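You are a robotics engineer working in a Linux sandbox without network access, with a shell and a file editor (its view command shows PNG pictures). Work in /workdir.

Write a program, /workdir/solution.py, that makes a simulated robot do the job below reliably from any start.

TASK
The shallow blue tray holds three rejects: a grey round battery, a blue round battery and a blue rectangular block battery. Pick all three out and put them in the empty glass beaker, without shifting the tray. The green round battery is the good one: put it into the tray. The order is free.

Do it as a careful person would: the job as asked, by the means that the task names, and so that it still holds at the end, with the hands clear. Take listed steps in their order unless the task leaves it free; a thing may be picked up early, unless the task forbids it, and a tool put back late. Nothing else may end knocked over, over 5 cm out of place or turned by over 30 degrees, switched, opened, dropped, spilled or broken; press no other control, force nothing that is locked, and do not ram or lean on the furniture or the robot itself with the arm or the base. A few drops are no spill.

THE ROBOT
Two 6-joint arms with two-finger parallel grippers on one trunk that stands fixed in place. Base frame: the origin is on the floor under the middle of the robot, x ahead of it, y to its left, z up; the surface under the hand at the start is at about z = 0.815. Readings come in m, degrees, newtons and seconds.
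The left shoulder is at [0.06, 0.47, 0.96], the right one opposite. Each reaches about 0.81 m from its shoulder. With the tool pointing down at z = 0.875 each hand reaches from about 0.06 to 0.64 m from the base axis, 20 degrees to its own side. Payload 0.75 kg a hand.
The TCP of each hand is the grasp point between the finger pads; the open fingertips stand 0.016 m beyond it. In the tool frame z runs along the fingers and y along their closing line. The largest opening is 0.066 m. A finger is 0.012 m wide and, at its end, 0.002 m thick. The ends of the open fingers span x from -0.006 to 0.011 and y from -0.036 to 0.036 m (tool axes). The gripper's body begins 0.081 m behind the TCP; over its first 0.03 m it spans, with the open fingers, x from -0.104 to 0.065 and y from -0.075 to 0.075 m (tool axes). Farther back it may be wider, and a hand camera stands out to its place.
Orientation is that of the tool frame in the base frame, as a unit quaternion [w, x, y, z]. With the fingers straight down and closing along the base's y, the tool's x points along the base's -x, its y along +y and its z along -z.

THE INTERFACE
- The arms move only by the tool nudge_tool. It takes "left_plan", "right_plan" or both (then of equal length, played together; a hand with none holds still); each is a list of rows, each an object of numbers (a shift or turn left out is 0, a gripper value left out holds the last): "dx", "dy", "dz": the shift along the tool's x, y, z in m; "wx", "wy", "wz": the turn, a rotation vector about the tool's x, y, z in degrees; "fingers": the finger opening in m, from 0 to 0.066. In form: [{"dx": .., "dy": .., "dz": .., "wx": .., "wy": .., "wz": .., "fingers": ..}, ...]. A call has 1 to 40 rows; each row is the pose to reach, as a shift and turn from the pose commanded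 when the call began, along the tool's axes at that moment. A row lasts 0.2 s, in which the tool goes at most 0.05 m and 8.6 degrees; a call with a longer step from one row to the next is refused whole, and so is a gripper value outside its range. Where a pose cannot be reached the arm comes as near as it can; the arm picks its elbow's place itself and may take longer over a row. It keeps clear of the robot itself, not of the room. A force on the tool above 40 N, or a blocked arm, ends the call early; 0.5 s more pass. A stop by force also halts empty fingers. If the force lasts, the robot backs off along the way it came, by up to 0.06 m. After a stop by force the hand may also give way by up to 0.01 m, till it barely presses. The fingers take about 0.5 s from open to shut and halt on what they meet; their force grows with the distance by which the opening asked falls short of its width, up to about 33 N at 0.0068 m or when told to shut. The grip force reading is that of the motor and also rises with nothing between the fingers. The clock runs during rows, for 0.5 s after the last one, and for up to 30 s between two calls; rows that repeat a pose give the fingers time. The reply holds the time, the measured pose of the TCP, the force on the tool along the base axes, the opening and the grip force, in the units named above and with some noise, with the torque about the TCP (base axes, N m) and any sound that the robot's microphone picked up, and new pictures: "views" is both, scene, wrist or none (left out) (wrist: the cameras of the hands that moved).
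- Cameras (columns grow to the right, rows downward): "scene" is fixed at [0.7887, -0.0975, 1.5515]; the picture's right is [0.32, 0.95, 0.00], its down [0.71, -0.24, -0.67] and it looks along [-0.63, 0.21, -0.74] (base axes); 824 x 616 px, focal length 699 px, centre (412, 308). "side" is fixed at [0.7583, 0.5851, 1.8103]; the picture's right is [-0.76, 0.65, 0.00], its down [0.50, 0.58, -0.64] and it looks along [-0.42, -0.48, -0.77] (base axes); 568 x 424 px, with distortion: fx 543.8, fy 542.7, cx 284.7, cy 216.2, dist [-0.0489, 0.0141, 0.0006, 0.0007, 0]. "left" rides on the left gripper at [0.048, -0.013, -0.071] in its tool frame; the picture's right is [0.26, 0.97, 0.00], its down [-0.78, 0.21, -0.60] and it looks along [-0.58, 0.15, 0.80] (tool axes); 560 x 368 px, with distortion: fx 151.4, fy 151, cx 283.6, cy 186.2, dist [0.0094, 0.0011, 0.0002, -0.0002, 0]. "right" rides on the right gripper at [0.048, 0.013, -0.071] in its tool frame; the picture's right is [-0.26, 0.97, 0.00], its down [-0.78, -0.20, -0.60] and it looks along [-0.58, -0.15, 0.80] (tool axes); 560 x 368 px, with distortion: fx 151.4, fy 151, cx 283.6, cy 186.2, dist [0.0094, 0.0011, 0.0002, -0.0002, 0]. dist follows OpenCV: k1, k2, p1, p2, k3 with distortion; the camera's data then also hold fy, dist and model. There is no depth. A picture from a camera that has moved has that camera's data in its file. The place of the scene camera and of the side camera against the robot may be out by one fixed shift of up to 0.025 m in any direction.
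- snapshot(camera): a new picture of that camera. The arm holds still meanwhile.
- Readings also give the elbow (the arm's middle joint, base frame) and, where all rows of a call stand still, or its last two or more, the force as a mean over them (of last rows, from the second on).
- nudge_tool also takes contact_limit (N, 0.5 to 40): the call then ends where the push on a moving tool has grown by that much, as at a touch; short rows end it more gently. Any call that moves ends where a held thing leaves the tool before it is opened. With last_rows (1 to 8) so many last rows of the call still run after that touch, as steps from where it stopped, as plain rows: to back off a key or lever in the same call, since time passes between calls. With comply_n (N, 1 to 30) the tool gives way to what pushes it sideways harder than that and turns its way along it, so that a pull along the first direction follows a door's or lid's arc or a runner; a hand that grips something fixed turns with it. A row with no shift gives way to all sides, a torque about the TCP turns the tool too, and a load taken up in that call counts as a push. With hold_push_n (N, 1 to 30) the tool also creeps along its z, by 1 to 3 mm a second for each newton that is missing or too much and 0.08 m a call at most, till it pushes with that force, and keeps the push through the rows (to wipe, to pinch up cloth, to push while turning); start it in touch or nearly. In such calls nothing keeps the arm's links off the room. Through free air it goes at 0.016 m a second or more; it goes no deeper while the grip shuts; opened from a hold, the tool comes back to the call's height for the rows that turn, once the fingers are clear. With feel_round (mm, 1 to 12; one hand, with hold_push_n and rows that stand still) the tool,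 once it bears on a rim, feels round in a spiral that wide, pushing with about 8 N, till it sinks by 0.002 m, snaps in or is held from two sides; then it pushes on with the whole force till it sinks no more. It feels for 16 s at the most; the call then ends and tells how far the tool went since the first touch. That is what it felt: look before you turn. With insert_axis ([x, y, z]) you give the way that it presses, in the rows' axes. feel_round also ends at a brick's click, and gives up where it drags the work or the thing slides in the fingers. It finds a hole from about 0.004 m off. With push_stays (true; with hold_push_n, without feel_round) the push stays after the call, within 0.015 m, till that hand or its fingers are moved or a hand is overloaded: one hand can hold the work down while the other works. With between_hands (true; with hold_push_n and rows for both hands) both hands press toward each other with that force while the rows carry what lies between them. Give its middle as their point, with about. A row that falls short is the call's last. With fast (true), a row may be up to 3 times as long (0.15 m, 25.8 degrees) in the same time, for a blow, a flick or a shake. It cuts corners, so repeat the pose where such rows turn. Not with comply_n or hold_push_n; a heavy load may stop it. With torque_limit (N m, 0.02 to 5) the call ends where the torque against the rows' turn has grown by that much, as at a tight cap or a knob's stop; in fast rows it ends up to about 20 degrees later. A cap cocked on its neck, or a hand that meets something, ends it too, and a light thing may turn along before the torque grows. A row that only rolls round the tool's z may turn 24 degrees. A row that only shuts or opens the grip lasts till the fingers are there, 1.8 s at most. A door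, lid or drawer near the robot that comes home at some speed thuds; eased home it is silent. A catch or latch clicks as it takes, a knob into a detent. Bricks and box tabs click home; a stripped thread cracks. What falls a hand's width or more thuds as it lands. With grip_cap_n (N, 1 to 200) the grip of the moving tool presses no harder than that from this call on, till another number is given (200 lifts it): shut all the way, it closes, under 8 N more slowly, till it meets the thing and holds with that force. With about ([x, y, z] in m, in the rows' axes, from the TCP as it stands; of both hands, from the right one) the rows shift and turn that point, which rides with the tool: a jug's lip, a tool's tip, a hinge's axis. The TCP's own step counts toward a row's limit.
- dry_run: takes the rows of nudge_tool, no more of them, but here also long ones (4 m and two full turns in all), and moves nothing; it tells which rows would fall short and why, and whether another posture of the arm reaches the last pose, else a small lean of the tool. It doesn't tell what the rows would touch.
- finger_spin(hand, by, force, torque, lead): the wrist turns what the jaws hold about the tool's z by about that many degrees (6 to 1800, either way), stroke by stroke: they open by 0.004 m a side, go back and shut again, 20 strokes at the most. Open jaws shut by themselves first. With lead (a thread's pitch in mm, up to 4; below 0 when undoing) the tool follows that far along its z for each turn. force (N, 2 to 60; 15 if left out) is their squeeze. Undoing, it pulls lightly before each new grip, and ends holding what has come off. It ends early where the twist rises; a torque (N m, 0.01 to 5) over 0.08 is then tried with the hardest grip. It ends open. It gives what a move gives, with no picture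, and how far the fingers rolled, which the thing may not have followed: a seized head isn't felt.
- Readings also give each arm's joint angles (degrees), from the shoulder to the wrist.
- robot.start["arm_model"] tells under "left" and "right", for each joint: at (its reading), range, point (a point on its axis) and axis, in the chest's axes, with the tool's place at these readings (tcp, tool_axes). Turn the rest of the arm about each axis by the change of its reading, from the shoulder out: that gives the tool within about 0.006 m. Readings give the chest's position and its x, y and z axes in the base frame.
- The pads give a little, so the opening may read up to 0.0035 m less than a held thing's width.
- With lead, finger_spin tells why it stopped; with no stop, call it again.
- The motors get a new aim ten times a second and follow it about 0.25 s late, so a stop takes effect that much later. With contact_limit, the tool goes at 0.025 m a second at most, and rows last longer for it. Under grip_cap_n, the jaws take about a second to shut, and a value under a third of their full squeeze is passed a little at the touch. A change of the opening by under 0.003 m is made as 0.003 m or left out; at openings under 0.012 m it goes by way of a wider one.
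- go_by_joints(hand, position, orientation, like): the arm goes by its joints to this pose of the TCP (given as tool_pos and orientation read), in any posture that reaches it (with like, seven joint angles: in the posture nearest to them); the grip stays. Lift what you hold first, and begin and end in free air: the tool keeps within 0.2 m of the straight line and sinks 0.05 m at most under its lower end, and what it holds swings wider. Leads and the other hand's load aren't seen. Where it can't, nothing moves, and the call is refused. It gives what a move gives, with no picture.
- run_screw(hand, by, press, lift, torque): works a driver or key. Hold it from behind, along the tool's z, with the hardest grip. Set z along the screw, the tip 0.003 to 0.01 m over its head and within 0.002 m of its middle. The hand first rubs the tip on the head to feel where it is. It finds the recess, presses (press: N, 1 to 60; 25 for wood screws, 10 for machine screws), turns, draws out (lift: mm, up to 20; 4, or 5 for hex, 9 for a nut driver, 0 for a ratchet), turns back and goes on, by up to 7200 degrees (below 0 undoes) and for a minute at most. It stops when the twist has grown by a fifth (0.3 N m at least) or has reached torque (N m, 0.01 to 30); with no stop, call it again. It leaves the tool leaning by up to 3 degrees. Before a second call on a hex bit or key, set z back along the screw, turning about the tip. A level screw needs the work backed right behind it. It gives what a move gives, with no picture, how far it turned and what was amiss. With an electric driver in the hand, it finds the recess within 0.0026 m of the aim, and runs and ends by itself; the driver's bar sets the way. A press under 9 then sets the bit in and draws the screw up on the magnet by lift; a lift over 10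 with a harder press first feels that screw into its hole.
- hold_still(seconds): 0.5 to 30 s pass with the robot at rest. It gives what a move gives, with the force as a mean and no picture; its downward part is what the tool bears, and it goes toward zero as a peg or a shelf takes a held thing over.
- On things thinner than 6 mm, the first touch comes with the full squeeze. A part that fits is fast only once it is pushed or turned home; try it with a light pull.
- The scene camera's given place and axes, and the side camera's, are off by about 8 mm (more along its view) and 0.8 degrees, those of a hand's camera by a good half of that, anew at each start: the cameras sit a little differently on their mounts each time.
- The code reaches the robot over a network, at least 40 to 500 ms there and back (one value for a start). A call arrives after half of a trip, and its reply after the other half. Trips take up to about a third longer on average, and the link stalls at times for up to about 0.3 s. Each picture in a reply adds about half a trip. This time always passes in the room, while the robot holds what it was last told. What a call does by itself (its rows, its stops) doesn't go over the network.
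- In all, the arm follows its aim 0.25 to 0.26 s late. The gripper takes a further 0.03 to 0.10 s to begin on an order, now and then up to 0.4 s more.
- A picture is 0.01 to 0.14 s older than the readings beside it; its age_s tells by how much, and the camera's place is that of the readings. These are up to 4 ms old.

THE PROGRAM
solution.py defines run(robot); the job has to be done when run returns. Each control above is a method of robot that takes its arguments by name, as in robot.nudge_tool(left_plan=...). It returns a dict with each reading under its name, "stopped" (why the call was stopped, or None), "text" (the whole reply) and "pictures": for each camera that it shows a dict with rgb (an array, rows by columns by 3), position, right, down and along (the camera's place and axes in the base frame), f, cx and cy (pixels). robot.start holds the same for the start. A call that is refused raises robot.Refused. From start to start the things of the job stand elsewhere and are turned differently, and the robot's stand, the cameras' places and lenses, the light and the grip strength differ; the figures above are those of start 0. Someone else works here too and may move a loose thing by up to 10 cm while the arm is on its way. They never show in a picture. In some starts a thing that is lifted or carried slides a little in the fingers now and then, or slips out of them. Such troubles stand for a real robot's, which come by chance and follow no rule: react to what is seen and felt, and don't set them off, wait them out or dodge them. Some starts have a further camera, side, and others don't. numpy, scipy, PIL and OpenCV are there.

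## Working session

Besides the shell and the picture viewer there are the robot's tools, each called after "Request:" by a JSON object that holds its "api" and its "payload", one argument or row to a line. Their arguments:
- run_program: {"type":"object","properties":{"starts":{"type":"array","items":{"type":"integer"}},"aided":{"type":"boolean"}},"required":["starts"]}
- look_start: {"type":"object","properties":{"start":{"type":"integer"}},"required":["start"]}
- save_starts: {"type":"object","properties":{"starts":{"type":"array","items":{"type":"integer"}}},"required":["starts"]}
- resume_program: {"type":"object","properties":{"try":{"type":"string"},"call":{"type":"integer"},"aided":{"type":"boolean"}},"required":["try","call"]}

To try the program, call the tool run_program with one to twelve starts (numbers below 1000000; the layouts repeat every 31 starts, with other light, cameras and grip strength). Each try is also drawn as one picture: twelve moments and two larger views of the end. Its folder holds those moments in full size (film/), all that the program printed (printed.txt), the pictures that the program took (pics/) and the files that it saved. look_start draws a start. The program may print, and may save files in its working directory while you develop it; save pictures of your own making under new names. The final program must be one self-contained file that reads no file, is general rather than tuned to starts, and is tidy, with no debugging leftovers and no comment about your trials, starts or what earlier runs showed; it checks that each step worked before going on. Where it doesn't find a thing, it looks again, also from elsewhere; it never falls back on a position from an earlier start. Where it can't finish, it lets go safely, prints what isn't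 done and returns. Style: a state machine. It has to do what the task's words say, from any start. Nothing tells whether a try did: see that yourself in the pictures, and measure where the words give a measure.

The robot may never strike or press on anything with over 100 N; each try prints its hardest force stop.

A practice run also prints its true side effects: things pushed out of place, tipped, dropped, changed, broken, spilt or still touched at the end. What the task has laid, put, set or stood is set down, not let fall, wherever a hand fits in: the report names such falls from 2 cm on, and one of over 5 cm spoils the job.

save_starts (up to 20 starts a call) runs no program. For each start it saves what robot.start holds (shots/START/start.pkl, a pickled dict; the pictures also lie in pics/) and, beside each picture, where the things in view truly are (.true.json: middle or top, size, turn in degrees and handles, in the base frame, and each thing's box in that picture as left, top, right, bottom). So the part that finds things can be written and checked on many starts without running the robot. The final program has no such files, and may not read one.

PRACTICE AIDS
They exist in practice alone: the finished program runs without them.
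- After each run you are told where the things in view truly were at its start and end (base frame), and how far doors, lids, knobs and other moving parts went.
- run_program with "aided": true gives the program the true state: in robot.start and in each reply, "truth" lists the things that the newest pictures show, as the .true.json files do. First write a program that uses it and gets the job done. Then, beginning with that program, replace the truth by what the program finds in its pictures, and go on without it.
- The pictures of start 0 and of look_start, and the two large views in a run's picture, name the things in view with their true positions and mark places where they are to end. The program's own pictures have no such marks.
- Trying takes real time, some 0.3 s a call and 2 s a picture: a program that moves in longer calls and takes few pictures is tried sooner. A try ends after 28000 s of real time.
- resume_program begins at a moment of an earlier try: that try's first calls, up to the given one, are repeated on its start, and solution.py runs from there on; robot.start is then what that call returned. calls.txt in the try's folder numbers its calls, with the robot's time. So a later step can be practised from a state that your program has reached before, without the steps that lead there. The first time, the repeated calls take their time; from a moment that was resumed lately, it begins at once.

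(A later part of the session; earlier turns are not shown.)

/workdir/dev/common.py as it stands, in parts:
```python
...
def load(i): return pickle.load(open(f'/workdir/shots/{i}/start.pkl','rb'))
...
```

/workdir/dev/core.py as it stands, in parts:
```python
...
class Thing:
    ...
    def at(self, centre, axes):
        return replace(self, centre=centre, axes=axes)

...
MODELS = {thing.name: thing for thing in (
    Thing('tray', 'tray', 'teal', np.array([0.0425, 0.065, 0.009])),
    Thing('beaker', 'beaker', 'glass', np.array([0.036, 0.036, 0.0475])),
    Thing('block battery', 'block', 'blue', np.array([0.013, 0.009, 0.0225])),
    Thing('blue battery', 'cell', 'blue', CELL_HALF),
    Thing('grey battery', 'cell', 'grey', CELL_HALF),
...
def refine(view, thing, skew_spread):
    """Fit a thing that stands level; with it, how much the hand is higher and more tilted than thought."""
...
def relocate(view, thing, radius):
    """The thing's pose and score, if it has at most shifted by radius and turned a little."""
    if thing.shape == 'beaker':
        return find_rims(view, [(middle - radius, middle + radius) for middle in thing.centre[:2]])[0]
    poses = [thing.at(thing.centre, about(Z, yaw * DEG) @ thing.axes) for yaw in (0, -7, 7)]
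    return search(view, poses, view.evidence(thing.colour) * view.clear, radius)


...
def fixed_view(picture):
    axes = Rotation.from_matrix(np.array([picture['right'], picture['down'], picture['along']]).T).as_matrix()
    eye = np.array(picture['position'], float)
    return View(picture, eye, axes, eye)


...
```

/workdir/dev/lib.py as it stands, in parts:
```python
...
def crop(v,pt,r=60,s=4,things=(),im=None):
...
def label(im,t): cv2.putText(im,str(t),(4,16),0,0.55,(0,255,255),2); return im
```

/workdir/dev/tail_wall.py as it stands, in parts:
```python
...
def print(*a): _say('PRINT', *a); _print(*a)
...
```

Request:
{"api": "run_program", "payload": {
  "starts": [102,108,105,109,110,111],
  "aided": true
}}

```text
start 102: the program ran to its end; ended at 300 s after 146 calls; force stops 0; side effects: none; picture: runs/028_start102/film.png
truly, at the start (base frame, m): block battery middle [0.549, 0.037, 0.843], turned 0.0 degrees; lab beaker middle [0.347, -0.022, 0.862], turned -120.0 degrees; rechargeable battery middle [0.54, -0.034, 0.826], turned 0.0 degrees; rechargeable battery middle [0.54, -0.002, 0.826], turned 0.0 degrees; rechargeable battery middle [0.395, -0.277, 0.822], turned 94.0 degrees; battery tray top [0.54, 0.0, 0.818], turned -90.0 degrees; bead cup middle [0.66, 0.77, 0.858], turned -90.0 degrees; index card middle [0.42, 0.97, 0.816], turned -90.0 degrees; battery tray middle [0.54, 0.0, 0.824], turned -90.0 degrees
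truly, at the end (base frame, m): block battery middle [0.331, -0.013, 0.843], turned -23.0 degrees; lab beaker middle [0.343, -0.021, 0.862], turned -119.0 degrees; rechargeable battery middle [0.344, -0.033, 0.826], turned 3.0 degrees; rechargeable battery middle [0.538, -0.001, 0.826], turned 48.0 degrees; battery tray top [0.54, 0.0, 0.818], turned -90.0 degrees; kitchen scale tare button middle [0.614, 0.415, 0.834], slid to -0.0 (shut 0.0, open 0.002); spray bottle trigger middle [0.69, -0.523, 1.04], turned to -0.0 degrees (shut 0.0, open 20.0); spray bottle middle [0.677, -0.489, 0.95], turned 110.0 degrees; plywood offcut middle [0.62, 0.36, 0.818], turned -40.0 degrees
truly, parts that move: kitchen scale tare button slides from 0 (shut) to 2 (open) mm: -0 at the start, -0 to -0 on the way, -0 at the end; spray bottle trigger turns from 0 (shut) to 20 (open) degrees: -0 at the start, -0 to -0 on the way, -0 at the end; tester spring contact slides from 0 (shut) to 4 (open) mm: -0 at the start, -0 to -0 on the way, -0 at the end; test key slides from 0 (shut) to 2 (open) mm: -0 at the start, -0 to -0 on the way, -0 at the end; right spring contact slides from 0 (shut) to 4 (open) mm: -0 at the start, -0 to -0 on the way, -0 at the end; left spring contact slides from 0 (shut) to 4 (open) mm: -0 at the start, -0 to -0 on the way, -0 at the end; charger switch turns from -12 (shut) to 12 (open) degrees: -12 at the start, -12 to -12 on the way, -12 at the end
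Done: the three rejects are in the beaker and the green battery is in the tray.

start 108: the program ran to its end; ended at 281 s after 123 calls; force stops 0; side effects: none; picture: runs/028_start108/film.png
truly, at the start (base frame, m): block battery middle [0.449, -0.013, 0.843], turned 0.0 degrees; lab beaker middle [0.257, -0.046, 0.862], turned -105.0 degrees; rechargeable battery middle [0.44, -0.084, 0.826], turned 0.0 degrees; rechargeable battery middle [0.44, -0.052, 0.826], turned 0.0 degrees; rechargeable battery middle [0.281, -0.303, 0.822], turned -22.0 degrees; battery tray top [0.44, -0.05, 0.818], turned -90.0 degrees; battery tray middle [0.44, -0.05, 0.824], turned -90.0 degrees; tester spring contact middle [0.521, 0.057, 0.841], slid to -0.0 (shut 0.0, open 0.004); cross screwdriver middle [0.5, -0.28, 0.83], turned -84.0 degrees; battery tester middle [0.57, 0.05, 0.829], turned -98.0 degrees; test key middle [0.592, 0.047, 0.844], slid to -0.0 (shut 0.0, open 0.002); right spring contact middle [0.611, 0.182, 0.841], slid to -0.0 (shut 0.0, open 0.004)
truly, at the end (base frame, m): block battery middle [0.258, -0.063, 0.843], turned 31.0 degrees; lab beaker middle [0.257, -0.046, 0.862], turned -105.0 degrees; rechargeable battery middle [0.444, -0.052, 0.826], turned 46.0 degrees; battery tray top [0.44, -0.05, 0.818], turned -90.0 degrees; spray bottle trigger middle [0.59, -0.573, 1.04], turned to -0.0 degrees (shut 0.0, open 20.0); spray bottle middle [0.577, -0.539, 0.95], turned 110.0 degrees; cross screwdriver middle [0.5, -0.28, 0.83], turned -84.0 degrees; plywood offcut middle [0.52, 0.31, 0.818], turned -40.0 degrees; kitchen scale middle [0.6, 0.42, 0.824], turned -90.0 degrees
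truly, parts that move: tester spring contact slides from 0 (shut) to 4 (open) mm: -0 at the start, -0 to -0 on the way, -0 at the end; test key slides from 0 (shut) to 2 (open) mm: -0 at the start, -0 to -0 on the way, -0 at the end; right spring contact slides from 0 (shut) to 4 (open) mm: -0 at the start, -0 to -0 on the way, -0 at the end; kitchen scale tare button slides from 0 (shut) to 2 (open) mm: -0 at the start, -0 to -0 on the way, -0 at the end; spray bottle trigger turns from 0 (shut) to 20 (open) degrees: -0 at the start, -0 to -0 on the way, -0 at the end; left spring contact slides from 0 (shut) to 4 (open) mm: -0 at the start, -0 to -0 on the way, -0 at the end; charger switch turns from -12 (shut) to 12 (open) degrees: -12 at the start, -12 to -12 on the way, -12 at the end
Done: the three rejects are in the beaker and the green battery is in the tray.

start 105: the program ran to its end; ended at 271 s after 136 calls; force stops 0; side effects: none; picture: runs/028_start105/film.png
truly, at the start (base frame, m): block battery middle [0.499, 0.037, 0.843], turned 0.0 degrees; lab beaker middle [0.284, 0.048, 0.862], turned -14.0 degrees; rechargeable battery middle [0.49, -0.034, 0.826], turned 0.0 degrees; rechargeable battery middle [0.49, -0.002, 0.826], turned 0.0 degrees; rechargeable battery middle [0.433, -0.109, 0.822], turned 19.0 degrees; battery tray top [0.49, 0.0, 0.818], turned -90.0 degrees; cross screwdriver middle [0.55, -0.23, 0.83], turned -84.0 degrees; battery tray middle [0.49, 0.0, 0.824], turned -90.0 degrees; tester spring contact middle [0.571, 0.107, 0.841], slid to -0.0 (shut 0.0, open 0.004); failed print middle [0.66, -0.13, 0.823], turned -90.0 degrees
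truly, at the end (base frame, m): block battery middle [0.295, 0.059, 0.832], turned 12.0 degrees; lab beaker middle [0.285, 0.052, 0.862], turned -12.0 degrees; rechargeable battery middle [0.272, 0.033, 0.844], turned -87.0 degrees; rechargeable battery middle [0.283, 0.044, 0.826], turned 138.0 degrees; rechargeable battery middle [0.485, -0.017, 0.826], turned 62.0 degrees; battery tray top [0.49, 0.001, 0.818], turned -90.0 degrees; spray bottle trigger middle [0.64, -0.523, 1.04], turned to -0.0 degrees (shut 0.0, open 20.0); kitchen scale tare button middle [0.564, 0.415, 0.834], slid to -0.0 (shut 0.0, open 0.002); spray bottle middle [0.627, -0.489, 0.95], turned 110.0 degrees; plywood offcut middle [0.57, 0.36, 0.818], turned -40.0 degrees; cross screwdriver middle [0.55, -0.23, 0.83], turned -84.0 degrees
truly, parts that move: tester spring contact slides from 0 (shut) to 4 (open) mm: -0 at the start, -0 to -0 on the way, -0 at the end; kitchen scale tare button slides from 0 (shut) to 2 (open) mm: -0 at the start, -0 to -0 on the way, -0 at the end; spray bottle trigger turns from 0 (shut) to 20 (open) degrees: -0 at the start, -0 to -0 on the way, -0 at the end; test key slides from 0 (shut) to 2 (open) mm: -0 at the start, -0 to -0 on the way, -0 at the end; right spring contact slides from 0 (shut) to 4 (open) mm: -0 at the start, -0 to -0 on the way, -0 at the end; left spring contact slides from 0 (shut) to 4 (open) mm: -0 at the start, -0 to -0 on the way, -0 at the end
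Done: the three rejects are in the beaker and the green battery is in the tray.

start 109: the program ran to its end; ended at 287 s after 140 calls; force stops 0; side effects: none; picture: runs/028_start109/film.png
truly, at the start (base frame, m): block battery middle [0.499, 0.137, 0.843], turned 0.0 degrees; lab beaker middle [0.287, 0.137, 0.862], turned 175.0 degrees; rechargeable battery middle [0.49, 0.066, 0.826], turned 0.0 degrees; rechargeable battery middle [0.49, 0.098, 0.826], turned 0.0 degrees; rechargeable battery middle [0.339, -0.1, 0.822], turned -75.0 degrees; battery tray top [0.49, 0.1, 0.818], turned -90.0 degrees; battery tray middle [0.49, 0.1, 0.824], turned -90.0 degrees; tester spring contact middle [0.571, 0.207, 0.841], slid to -0.0 (shut 0.0, open 0.004); cross screwdriver middle [0.55, -0.13, 0.83], turned -84.0 degrees; battery tester middle [0.62, 0.2, 0.829], turned -98.0 degrees; test key middle [0.642, 0.197, 0.844], slid to -0.0 (shut 0.0, open 0.002)
truly, at the end (base frame, m): block battery middle [0.286, 0.128, 0.843], turned -20.0 degrees; lab beaker middle [0.286, 0.144, 0.862], turned 173.0 degrees; rechargeable battery middle [0.49, 0.1, 0.826], turned -43.0 degrees; battery tray top [0.49, 0.101, 0.818], turned -90.0 degrees; spray bottle trigger middle [0.64, -0.423, 1.04], turned to -0.0 degrees (shut 0.0, open 20.0); music kit middle [0.359, -0.684, 0.827], turned -90.0 degrees; kitchen scale tare button middle [0.564, 0.515, 0.834], slid to -0.0 (shut 0.0, open 0.002); spray bottle middle [0.627, -0.389, 0.95], turned 110.0 degrees; plywood offcut middle [0.57, 0.46, 0.818], turned -40.0 degrees; tester spring contact middle [0.571, 0.207, 0.841], slid to -0.0 (shut 0.0, open 0.004)
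truly, parts that move: tester spring contact slides from 0 (shut) to 4 (open) mm: -0 at the start, -0 to -0 on the way, -0 at the end; test key slides from 0 (shut) to 2 (open) mm: -0 at the start, -0 to -0 on the way, -0 at the end; kitchen scale tare button slides from 0 (shut) to 2 (open) mm: -0 at the start, -0 to -0 on the way, -0 at the end; spray bottle trigger turns from 0 (shut) to 20 (open) degrees: -0 at the start, -0 to -0 on the way, -0 at the end; right spring contact slides from 0 (shut) to 4 (open) mm: -0 at the start, -0 to -0 on the way, -0 at the end; left spring contact slides from 0 (shut) to 4 (open) mm: -0 at the start, -0 to -0 on the way, -0 at the end; charger switch turns from -12 (shut) to 12 (open) degrees: -12 at the start, -12 to -12 on the way, -12 at the end
Done: the three rejects are in the beaker and the green battery is in the tray.

start 110: the program ran to its end; ended at 305 s after 136 calls; force stops 0; side effects: none; picture: runs/028_start110/film.png
truly, at the start (base frame, m): block battery middle [0.499, 0.037, 0.843], turned 0.0 degrees; lab beaker middle [0.354, 0.023, 0.862], turned -127.0 degrees; rechargeable battery middle [0.49, -0.034, 0.826], turned 0.0 degrees; rechargeable battery middle [0.49, -0.002, 0.826], turned 0.0 degrees; rechargeable battery middle [0.347, -0.248, 0.822], turned -56.0 degrees; battery tray top [0.49, 0.0, 0.818], turned -90.0 degrees; battery tray middle [0.49, 0.0, 0.824], turned -90.0 degrees; tester spring contact middle [0.571, 0.107, 0.841], slid to -0.0 (shut 0.0, open 0.004); cross screwdriver middle [0.55, -0.23, 0.83], turned -84.0 degrees; battery tester middle [0.62, 0.1, 0.829], turned -98.0 degrees; test key middle [0.642, 0.097, 0.844], slid to -0.0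 (shut 0.0, open 0.002)
truly, at the end (base frame, m): block battery middle [0.352, 0.035, 0.843], turned -33.0 degrees; lab beaker middle [0.353, 0.031, 0.862], turned -126.0 degrees; rechargeable battery middle [0.337, 0.011, 0.844], turned 125.0 degrees; rechargeable battery middle [0.362, 0.015, 0.844], turned 16.0 degrees; rechargeable battery middle [0.494, -0.017, 0.826], turned -121.0 degrees; battery tray top [0.49, 0.0, 0.818], turned -90.0 degrees; spray bottle trigger middle [0.64, -0.523, 1.04], turned to -0.0 degrees (shut 0.0, open 20.0); kitchen scale tare button middle [0.564, 0.415, 0.834], slid to -0.0 (shut 0.0, open 0.002); spray bottle middle [0.627, -0.489, 0.95], turned 110.0 degrees; plywood offcut middle [0.57, 0.36, 0.818], turned -40.0 degrees; cross screwdriver middle [0.55, -0.23, 0.83], turned -84.0 degrees
truly, parts that move: tester spring contact slides from 0 (shut) to 4 (open) mm: -0 at the start, -0 to -0 on the way, -0 at the end; test key slides from 0 (shut) to 2 (open) mm: -0 at the start, -0 to -0 on the way, -0 at the end; kitchen scale tare button slides from 0 (shut) to 2 (open) mm: -0 at the start, -0 to -0 on the way, -0 at the end; spray bottle trigger turns from 0 (shut) to 20 (open) degrees: -0 at the start, -0 to -0 on the way, -0 at the end; left spring contact slides from 0 (shut) to 4 (open) mm: -0 at the start, -0 to -0 on the way, -0 at the end; right spring contact slides from 0 (shut) to 4 (open) mm: -0 at the start, -0 to -0 on the way, -0 at the end; charger switch turns from -12 (shut) to 12 (open) degrees: -12 at the start, -12 to -12 on the way, -12 at the end
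Done: the three rejects are in the beaker and the green battery is in the tray.

start 111: the program ran to its end; ended at 374 s after 183 calls; force stops 0; side effects: none; picture: runs/028_start111/film.png
truly, at the start (base frame, m): block battery middle [0.499, 0.087, 0.843], turned 0.0 degrees; lab beaker middle [0.354, 0.002, 0.862], turned 67.0 degrees; rechargeable battery middle [0.49, 0.016, 0.826], turned 0.0 degrees; rechargeable battery middle [0.49, 0.048, 0.826], turned 0.0 degrees; rechargeable battery middle [0.323, -0.161, 0.822], turned -164.0 degrees; battery tray top [0.49, 0.05, 0.818], turned -90.0 degrees; battery tray middle [0.49, 0.05, 0.824], turned -90.0 degrees; cross screwdriver middle [0.55, -0.18, 0.83], turned -84.0 degrees; battery tester middle [0.62, 0.15, 0.829], turned -98.0 degrees
truly, at the end (base frame, m): block battery middle [0.357, 0.004, 0.843], turned 3.0 degrees; lab beaker middle [0.349, 0.007, 0.862], turned 67.0 degrees; rechargeable battery middle [0.332, 0.004, 0.844], turned -76.0 degrees; rechargeable battery middle [0.48, 0.038, 0.826], turned -136.0 degrees; battery tray top [0.493, 0.05, 0.818], turned -90.0 degrees; spray bottle trigger middle [0.64, -0.473, 1.04], turned to -0.0 degrees (shut 0.0, open 20.0); kitchen scale tare button middle [0.564, 0.465, 0.834], slid to -0.0 (shut 0.0, open 0.002); spray bottle middle [0.627, -0.439, 0.95], turned 110.0 degrees; plywood offcut middle [0.57, 0.41, 0.818], turned -40.0 degrees; music kit middle [0.359, -0.734, 0.827], turned -90.0 degrees
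truly, parts that move: kitchen scale tare button slides from 0 (shut) to 2 (open) mm: -0 at the start, -0 to -0 on the way, -0 at the end; spray bottle trigger turns from 0 (shut) to 20 (open) degrees: -0 at the start, -0 to -0 on the way, -0 at the end; tester spring contact slides from 0 (shut) to 4 (open) mm: -0 at the start, -0 to -0 on the way, -0 at the end; test key slides from 0 (shut) to 2 (open) mm: -0 at the start, -0 to -0 on the way, -0 at the end; charger switch turns from -12 (shut) to 12 (open) degrees: -12 at the start, -12 to -12 on the way, -12 at the end; right spring contact slides from 0 (shut) to 4 (open) mm: -0 at the start, -0 to -0 on the way, -0 at the end; left spring contact slides from 0 (shut) to 4 (open) mm: -0 at the start, -0 to -0 on the way, -0 at the end
Setback: the beaker is no longer where it was
Setback: the beaker is no longer where it was
Done: the three rejects are in the beaker and the green battery is in the tray.
```

```bash
cd /workdir/dev; python rep.py 028; python t28.py 028; head -c 1500 /workdir/runs/027_start102/calls.txt; echo; grep -c . /workdir/runs/027_start102/calls.txt; ls /workdir/runs/027_start102/pics/*.png | xargs -n1 basename | tr '\n' ' '
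```

```text
028_start102 147 | l:block 3.4/36/0, r:blue 4.2/36/5, r:grey 3.1/24/5, r:green 2.4/30/0 | drops 0.8/10 0.5/0 0.7/0 0.1/29
      beaker@33[-5.  1.  0.] stops 119:1.8 restate@60 low@48:-1.8
028_start105 137 | l:block 2.2/24/0, r:blue 2.9/24/0, r:grey 2.5/18/0, r:green 1.3/18/0 | drops 0.5/10 1.4/10 1.1/10 0.3/15
      tray@52[0. 1. 0.] beaker@37[1. 4. 0.] stops low@120:-1.4 low@123:-2.1
028_start108 124 | r:block 2.2/18/0, r:blue 2.1/6/0, r:grey 2.0/0/0, r:green 1.0/6/0 | drops 0.6/10 1.2/0 1.3/0 0.0/3
028_start109 141 | l:block 1.7/0/0, l:blue 2.0/6/0, l:grey 2.2/12/0, l:green 1.4/24/0 | drops 0.8/0 1.2/0 1.3/0 0.0/20
      tray@58[0. 1. 0.] beaker@46[-2.  6.  0.] stops low@25:-3.8 low@80:-2.5 low@83:-2.5 low@89:-2.3
028_start110 137 | l:block 2.1/18/0, r:blue 4.5/16/10, r:grey 2.7/13/5, r:green 1.9/18/0 | drops 0.7/10 1.3/10 1.3/10 0.3/18
      tray@54[ 0. -1.  0.] tray@55[0. 1. 0.] beaker@41[-1.  8.  1.] stops low@23:-1.3 low@64:-1.8
028_start111 184 | l:block 1.9/12/0, l:blue 2.7/12/0, l:grey 4.2/16/-10, r:green 2.8/24/0 | drops 0.7/10 1.6/0 1.0/0 1.8/22
      tray@65[0. 1. 0.] tray@108[0. 2. 0.] tray@175[ 3. -2.  0.] tray@177[ 0. -1.  0.] beaker@36[-4.  5.  0.] stops 153:2.3 low@35:-2.5 low@51:-1.6 low@58:-2.5 low@64:-1.4 low@81:-1.4 low@99:-2.1 low@164:-3.7 low@170:-2.8 low@174:-5.1
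       [68] Setback: the beaker is no longer where it was
       [112] Setback: the beaker is no longer where it was
GRASP 12
  left -9 -1.2 2 n>1.5mm sink/close/lift [0 0 0] max [0. 1. 0.] failed 0
  left -1.2 -0.5 0 n>1.5mm sink/close/lift [0 0 0] max [0. 0. 0.] failed 0
  left -0.5 0.3 2 n>1.5mm sink/close/lift [0 0 0] max [0. 1. 1.] failed 0
  left 0.3 1 2 n>1.5mm sink/close/lift [0 0 0] max [0. 0. 0.] failed 0
  left 1 1.7 6 n>1.5mm sink/close/lift [0 1 0] max [0. 2. 0.] failed 0
  left 1.7 20 0 n>1.5mm sink/close/lift [0 0 0] max [0. 0. 0.] failed 0
RELEASE 6
  left -9 -1.2 1 n>1.5mm sink/close/lift [0 1 0] max [0.  3.6 1. ] failed 0
  left -1.2 -0.5 0 n>1.5mm sink/close/lift [0 0 0] max [0. 0. 0.] failed 0
  left -0.5 0.3 1 n>1.5mm sink/close/lift [0 0 0] max [0. 0. 0.] failed 0
  left 0.3 1 2 n>1.5mm sink/close/lift [0 0 0] max [0. 0. 0.] failed 0
  left 1 1.7 2 n>1.5mm sink/close/lift [0 0 0] max [0. 0. 0.] failed 0
  left 1.7 20 0 n>1.5mm sink/close/lift [0 0 0] max [0. 0. 0.] failed 0
[('028_111', 'G', 1.4, 0, 2, 0, 'l'), ('028_111', 'R', -5.1, 0, 4, 1, 'r')]
1 1.1 s go_by_joints
2 5.0 s nudge_tool
3 5.3 s snapshot
4 7.5 s nudge_tool
5 8.8 s go_by_joints
6 13.1 s nudge_tool
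7 13.4 s snapshot
8 15.5 s nudge_tool
9 15.8 s snapshot
10 16.2 s snapshot
11 21.9 s nudge_tool
12 27.2 s nudge_tool
13 30.8 s nudge_tool
14 36.4 s nudge_tool
15 42.8 s nudge_tool
16 43.4 s snapshot
17 43.9 s snapshot
18 46.7 s nudge_tool
19 48.6 s nudge_tool
20 50.0 s nudge_tool
21 51.3 s nudge_tool
22 52.5 s nudge_tool
23 53.8 s nudge_tool
24 55.0 s nudge_tool
25 57.4 s nudge_tool
26 58.8 s nudge_tool
27 60.2 s nudge_tool
28 61.6 s nudge_tool
29 64.2 s nudge_tool
30 67.6 s nudge_tool
31 70.0 s nudge_tool
32 73.4 s nudge_tool
33 74.6 s nudge_tool
34 75.8 s nudge_tool
35 77.0 s nudge_tool
36 78.8 s nudge_tool
37 80.1 s nudge_tool
38 81.5 s nudge_tool
39 83.7 s nudge_tool
40 89.3 s nudge_tool
41 94.1 s nudge_tool
42 100.4 s nudge_tool
43 100.9 s snapshot
44 101.4 s snapshot
45 104.0 s nudge_tool
46 106.0 s nudge_tool
47 107.4 s nudge_tool
48 108.6 s nudge_tool
49 109.8 s nudge_tool
50 111.2 s nudge_tool
51 112.5 s nudge_tool
52 114.0 s nudge_tool
53 115.4 s nudge_tool
54 116.6 s nudge_tool
55 117.8 s nudge_tool
56 119.2 s nudge_tool
57 120.6 s nudge_tool
58 122.2 s nudge_tool
59 123.4 s nudge_tool
60 124.6 s nudge_tool
61 127.0 s nudge_tool
62 128.3 s nudge_tool
63 131.2 s nudge_tool
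64 132.2 s go_by_joints
65 135.8 s nudge_tool
66 138.6 s nudge_tool
67 141.5 s nudge_tool
68 142.7 s nudge_tool
69 143.9 s nudge_tool
70 145.1 s nudge_tool
71 146.9 s nudge_tool
72 
154
000_left.png 000_right.png 000_scene.png 000_side.png 004_left.png 009_right.png 011_scene.png 012_side.png 013_right.png 017_right.png 020_left.png 022_scene.png 023_side.png 024_left.png 025_left.png 039_left.png 041_left.png 054_right.png 055_right.png 057_scene.png 058_side.png 059_right.png 060_right.png 083_right.png 085_right.png 097_right.png 098_right.png 100_scene.png 101_side.png 102_right.png 103_right.png 115_scene.png 116_side.png 117_right.png 118_right.png 120_right.png 121_scene.png 122_side.png 123_right.png 124_right.png 132_right.png 133_right.png 144_right.png 147_scene.png 148_side.png 149_right.png 151_right.png 152_scene.png 153_side.png 154_right.png 155_right.png 169_right.png 170_right.png 183_right.png 
```

```bash
cd /workdir/dev; cat lib.py | head -40; sed -n '/^\[15[6-9]\]/,/^\[18[0-9]\]/p' /workdir/runs/028_start111/trace.txt | cut -c1-190 | head -50; cat > t29.py <<'E'
from lib import *
run,a,b=sys.argv[1],int(sys.argv[2]),int(sys.argv[3]); hand=sys.argv[4]
log=pickle.load(open(f'/workdir/runs/{run}/log.pkl','rb'))
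for i in range(a,b):
    n,r,k=log[i]
    if hand+'_tool_pos' not in r: continue
    print(i,n[:5],round(r['t'],1),np.round(np.array(r[hand+'_tool_pos'])*1000,1),r[hand+'_joint angles'],r[hand+'_wrist_force'],r[hand+'_grip_width'])
E
python t29.py 028_start111 160 178 right
```

```text
from common import *; import core as C
np.set_printoptions(suppress=True,precision=1,linewidth=200)
def looks(run): return pickle.load(open(glob.glob(f'/workdir/runs/{run}*/looks.pkl')[0],'rb'))
def tr(r):
    t=r['truth']; t=t.get('things',t) if isinstance(t,dict) else t
    return [x for x in t if 'centre' in x]
def mkview(log,L):
    idx,hand,mount,skew,(pos,ax),opening,world,held=L
    v=C.View(log[idx][1]['pictures'][hand],pos+ax@mount[0],ax@mount[1],pos); C.hide_fingers(v,pos,ax,opening); return v
def img(v,s=1): 
    im=(np.clip(v.rgb[:,:,::-1]*0.85,0,1)**0.8*255).astype(np.uint8)
    return cv2.resize(im,None,fx=s,fy=s,interpolation=cv2.INTER_CUBIC) if s!=1 else im.copy()
def crop(v,pt,r=60,s=4,things=(),im=None):
    u=v.pixels(np.array(pt)[None])[0].round().astype(int)
    M=np.array([[s,0,(r-u[0])*s],[0,s,(r-u[1])*s]],float)
    im=cv2.warpAffine(img(v) if im is None else im,M,(2*r*s,2*r*s),flags=cv2.INTER_CUBIC)
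    for t,c in things:
        for p in v.pixels(t.outline(v.eye,48)[0]):
            q=M@np.r_[p,1]
            if abs(q).max()<5000: cv2.circle(im,(int(q[0]*8),int(q[1]*8)),8,c,-1,cv2.LINE_AA,3)
    return im
def ev(v,c): return cv2.cvtColor(((v.evidence(c)*v.clear+1)*127).astype(np.uint8),cv2.COLOR_GRAY2BGR)
def label(im,t): cv2.putText(im,str(t),(4,16),0,0.55,(0,255,255),2); return im
[156]   lift lag [-0.01 -2.25 -0.09  0.14 -0.14 -0.54]
[156] == GRASP -> CARRY right green battery t 317 w 0.0126  [('battery', [0.49, 0.053, 0.824]), ('lab bea', [0.349, 0.007, 0.862])]
[158]   travel right [475.  29. 903.] miss [-2.  -2.4 -1.8] lag [-0.16 -0.37 -1.1   0.27 -0.31 -0.4 ] [0 1 0 1 0 0]
[158]   refine tray [487.7  60.4 824. ] 0.9 moved [ 4.4 14.9] skew [-1.6  0.4  2. ] share 0.96
[158]   refine tray [487.9  60.2 824. ] 0.6 moved [-3.4 -1.2] skew [-1.4  0.3  2.1] share 0.96
[158]   refine tray [487.7  60.4 824. ] 0.9 moved [ 4.4 14.9] skew [-1.6  0.4  2. ] share 0.96
[158]   accept tray 0.56 True armskew [-1.6  0.3  2.1]
[158] == CARRY -> RELEASE right green battery t 324 w 0.0126 cost 1.8 lean 22 roll 8 
[159]   creep 0.03 off [ 2.3  2.4 29.6] lean 2.5 lag [ 0.12 -0.83 -0.35 -0.1  -0.53  0.14] [1 1 0 0 0 1]
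[159]   refine tray [486.7  61.  824. ] 0.8 moved [-0.9  0.6] skew [-0.1  0.   0.1] share 0.99
[159]   refine tray [486.7  61.  824. ] 0.8 moved [-0.9  0.6] skew [-0.1  0.   0.1] share 0.99
[159]   refine tray [486.7  61.  824. ] 0.8 moved [-0.9  0.6] skew [-0.1  0.   0.1] share 0.99
[159]   accept tray 1.0 True armskew [-1.7  0.3  2.1]
[160]   creep 0.012 off [ 3.   3.1 17.6] lean 2.5 lag [ 0.15 -0.05 -1.09 -0.16  0.46  0.21] [1 1 0 0 0 1]
[160]   line_up True off [ 2.9  3.  16.5] lag [ 0.15 -0.05 -1.09 -0.16  0.46  0.21] [1 1 0 0 0 1]
[164]   sink left -3.7 off [-0.4  0.3 -3.7] lag [-2.2  -0.05] 
[166]   lift lag [ 0.06 -3.04  0.59 -0.07 -0.83  0.13]
[167]   creep 0.012 off [-1.6 -1.1  5.2] lean 2.6 lag [-0.17 -3.47  0.51  0.28 -0.64 -0.52] [0 0 0 1 1 0]
[168]   line_up False off [-0.6 -1.7  6.9] lag [-0.13 -3.29  0.25  0.37 -0.27 -0.66] [0 0 0 1 0 0]
[169]   line_up False off [-0.1  1.1  8.2] lag [ 0.13 -3.16 -0.01  0.17 -0.28 -0.18] [1 0 0 1 0 0]
[170]   sink left -2.8 off [-2.2 -0.7 -2.8] lag [-3.16 -0.05] 
[172]   lift lag [ 0.06 -3.46  0.18  0.15 -0.48 -0.02]
[173]   creep 0.012 off [ 1.9  0.3 10.9] lean 1.1 lag [-0.08 -3.44  0.01  0.03 -0.34  0.11] [0 0 0 0 0 1]
[173]   line_up True off [ 1.8  0.2 10.4] lag [-0.08 -3.44  0.01  0.03 -0.34  0.11] [0 0 0 0 0 1]
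[174]   sink left -5.1 off [ 1.1 -1.1 -5.1] lag [-3.44 -0.05] 
[178]   lift lag [-0.04 -3.09 -0.17 -0.01 -0.07 -0.03]
[178] == RELEASE -> VERIFY right green battery t 353 w 0.0195  [('battery', [0.493, 0.05, 0.824]), ('lab bea', [0.349, 0.007, 0.862])]
[180]   travel right [ 280. -423. 1085.] miss [-1.3 -1.5  4. ] lag [ 0.1  -1.05 -0.29 -0.04  0.56  0.03] [0 0 1 0 1 0]
160 nudge 328.5 [481.2  46.9 861.9] [49.6, 57.1, 0.0, 38.8, 4.8, 59.2, 4.1] [1.7, 1.0, 4.9] 0.0126
161 nudge 329.6 [479.4  45.9 850.5] [49.7, 57.8, 0.0, 39.2, 4.7, 59.0, 4.1] [3.4, 3.7, 5.0] 0.0126
162 nudge 330.8 [479.4  45.9 849.6] [49.7, 57.9, 0.0, 39.3, 4.7, 58.8, 4.1] [4.0, 4.4, 5.0] 0.0126
163 nudge 331.9 [479.3  45.9 848. ] [49.7, 57.9, 0.0, 39.5, 4.7, 58.6, 4.1] [3.5, 4.7, 5.1] 0.0126
164 nudge 333.0 [478.3  44.7 841.8] [49.7, 59.1, 0.0, 38.0, 4.7, 60.1, 4.2] [-21.4, -25.3, -0.3] 0.0126
165 nudge 334.5 [478.8  45.3 841.3] [49.7, 59.2, 0.0, 38.0, 4.6, 59.8, 4.3] [17.5, 21.5, -1.8] 0.0126
166 nudge 335.8 [479.3  46.2 846.5] [49.7, 59.0, 0.0, 37.6, 4.6, 60.2, 4.3] [2.3, 3.3, -3.2] 0.0126
167 nudge 337.6 [477.2  43.3 850.8] [49.7, 58.6, 0.0, 37.3, 4.7, 61.8, 4.2] [19.7, 25.8, -2.7] 0.0126
168 nudge 339.0 [478.   42.6 851.4] [49.6, 58.3, 0.0, 37.7, 4.7, 61.5, 4.1] [24.3, 29.1, -2.9] 0.0126
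169 nudge 340.4 [478.4  45.3 852.6] [49.6, 58.3, 0.0, 37.8, 4.9, 60.7, 3.8] [25.1, 28.0, -2.4] 0.0126
170 nudge 341.5 [476.5  43.7 841.6] [49.7, 59.2, 0.0, 37.7, 4.9, 61.1, 3.9] [-15.5, -19.3, 0.1] 0.0126
171 nudge 342.9 [476.6  44.2 841.9] [49.7, 59.1, 0.0, 38.0, 5.0, 60.6, 3.6] [22.8, 26.5, -3.5] 0.0126
172 nudge 344.2 [477.1  45.2 847.6] [49.7, 58.6, 0.0, 37.9, 5.0, 60.7, 3.6] [0.5, 1.0, -7.2] 0.0126
173 nudge 345.8 [480.3  44.4 855.3] [49.6, 58.0, 0.0, 37.9, 4.6, 60.6, 4.3] [6.3, 7.0, -5.9] 0.0126
174 nudge 346.9 [479.8  43.3 839.8] [49.5, 59.9, 0.0, 36.7, 4.6, 61.1, 4.5] [-5.8, -6.3, 2.9] 0.0126
175 nudge 348.7 [480.1  43.5 840.3] [49.5, 59.9, 0.0, 36.6, 4.5, 61.1, 4.5] [-20.3, -23.1, 0.4] 0.0195
176 nudge 350.0 [480.4  43.7 840.2] [49.5, 59.8, 0.0, 36.9, 4.5, 60.8, 4.4] [22.6, 28.5, 0.1] 0.0195
177 nudge 351.4 [479.3  42.9 841.4] [49.5, 59.4, 0.0, 37.5, 4.6, 60.9, 4.4] [17.4, 20.7, -4.5] 0.0195
```

```bash
cd /workdir/dev; cat > t30.py <<'E'
from lib import *
import json,os
run=sys.argv[1]; tx,ty=map(float,sys.argv[2:4])
ims=[]
for f in sorted(glob.glob(f'/workdir/runs/{run}/pics/*_scene.png'))+[]:
    j=json.load(open(f[:-4]+'.json')); j['rgb']=cv2.imread(f)[:,:,::-1]
    v=C.fixed_view(j); t=C.MODELS['tray'].at(np.array([tx,ty,0.824]),np.eye(3))
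    t,s=C.relocate(v,t,0.03); t,sk,sh=C.refine(v,t,np.zeros(3))
    print(os.path.basename(f),t.centre*1000,round(np.degrees(np.arctan2(t.axes[1,0],t.axes[0,0])),1),round(sh,2))
    ims.append(label(crop(v,[tx-0.04,ty,0.824],r=80,s=2),os.path.basename(f)[:3]))
while len(ims)%5: ims.append(ims[0]*0)
cv2.imwrite('/workdir/out/a.jpg',np.vstack([np.hstack(ims[i:i+5]) for i in range(0,len(ims),5)]))
E
python t30.py 027_start102 0.54 0
```

```text
000_scene.png [530.4 -26.4 824. ] 0.2 0.85
011_scene.png [530.  -26.9 824. ] 0.5 0.37
022_scene.png [530.6 -25.6 824. ] 0.6 0.68
057_scene.png [530.9 -27.7 824. ] -0.8 0.32
100_scene.png [530.7 -27.3 824. ] -0.9 0.49
115_scene.png [523.6 -28.9 824. ] -4.3 0.43
121_scene.png [523.7 -28.7 824. ] -4.3 0.32
147_scene.png [523.2 -29.1 824. ] -4.3 0.43
152_scene.png [523.2 -29.  824. ] -4.2 0.42
```

View /workdir/out/a.jpg

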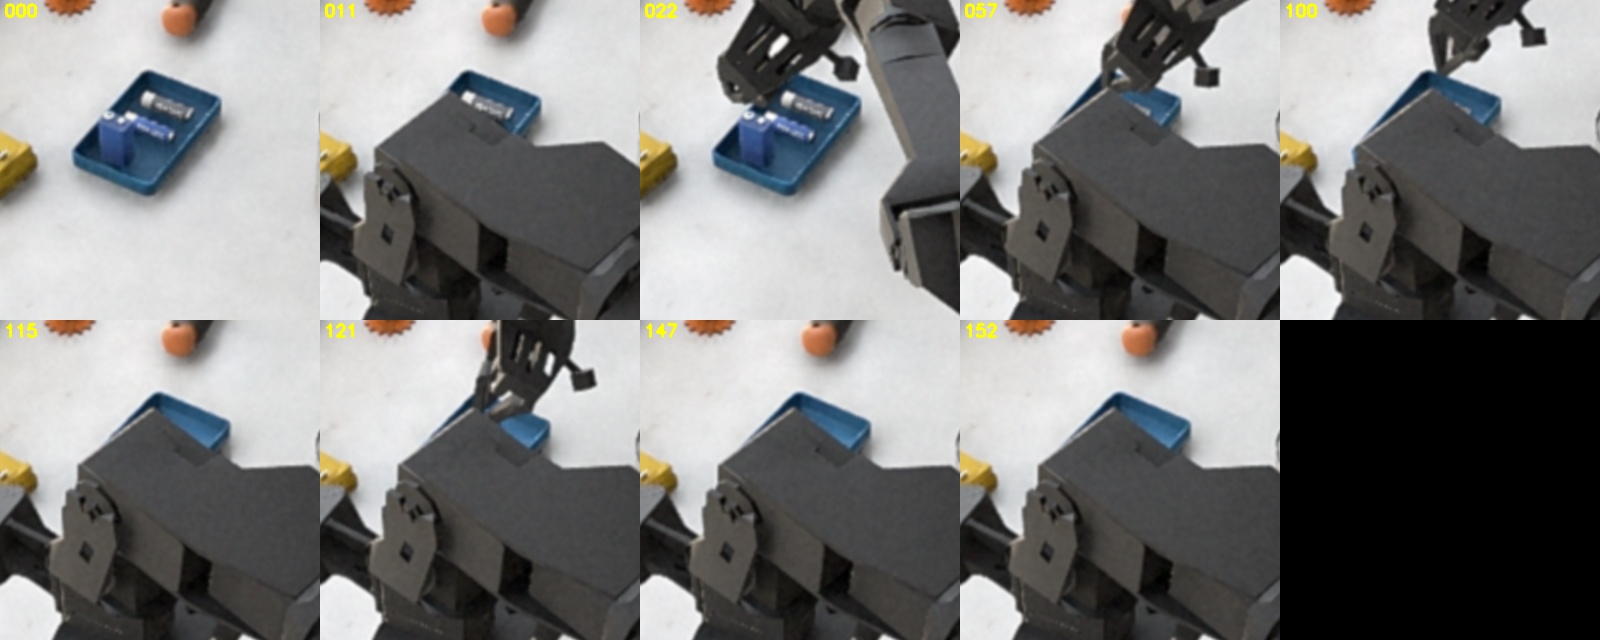

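```bash
cd /workdir/runs/027_start102; python - <<'E'
import cv2,numpy as np
fs=['102_right','103_right','117_right','118_right','120_right','123_right']
ims=[]
for f in fs:
    im=cv2.imread(f'pics/{f}.png')[40:330,110:450]; im=cv2.resize(im,None,fx=1.5,fy=1.5,interpolation=cv2.INTER_CUBIC); cv2.putText(im,f,(4,16),0,0.6,(0,255,255),2); ims.append(im)
cv2.imwrite('/workdir/out/a.jpg',np.vstack([np.hstack(ims[:3]),np.hstack(ims[3:])]))
E
sed -n 78,100p calls.txt | tr '\n' ';'
```

```text
78 163.8 s snapshot;79 164.3 s snapshot;80 166.9 s nudge_tool;81 168.9 s nudge_tool;82 170.3 s nudge_tool;83 172.7 s nudge_tool;84 174.2 s nudge_tool;85 175.7 s nudge_tool;86 177.0 s nudge_tool;87 178.8 s nudge_tool;88 181.7 s nudge_tool;89 182.7 s go_by_joints;90 187.9 s nudge_tool;91 188.2 s snapshot;92 188.6 s snapshot;93 194.6 s nudge_tool;94 200.0 s nudge_tool;95 206.3 s nudge_tool;96 207.1 s snapshot;97 207.6 s snapshot;98 210.2 s nudge_tool;99 212.3 s nudge_tool;100 213.8 s nudge_tool;
```

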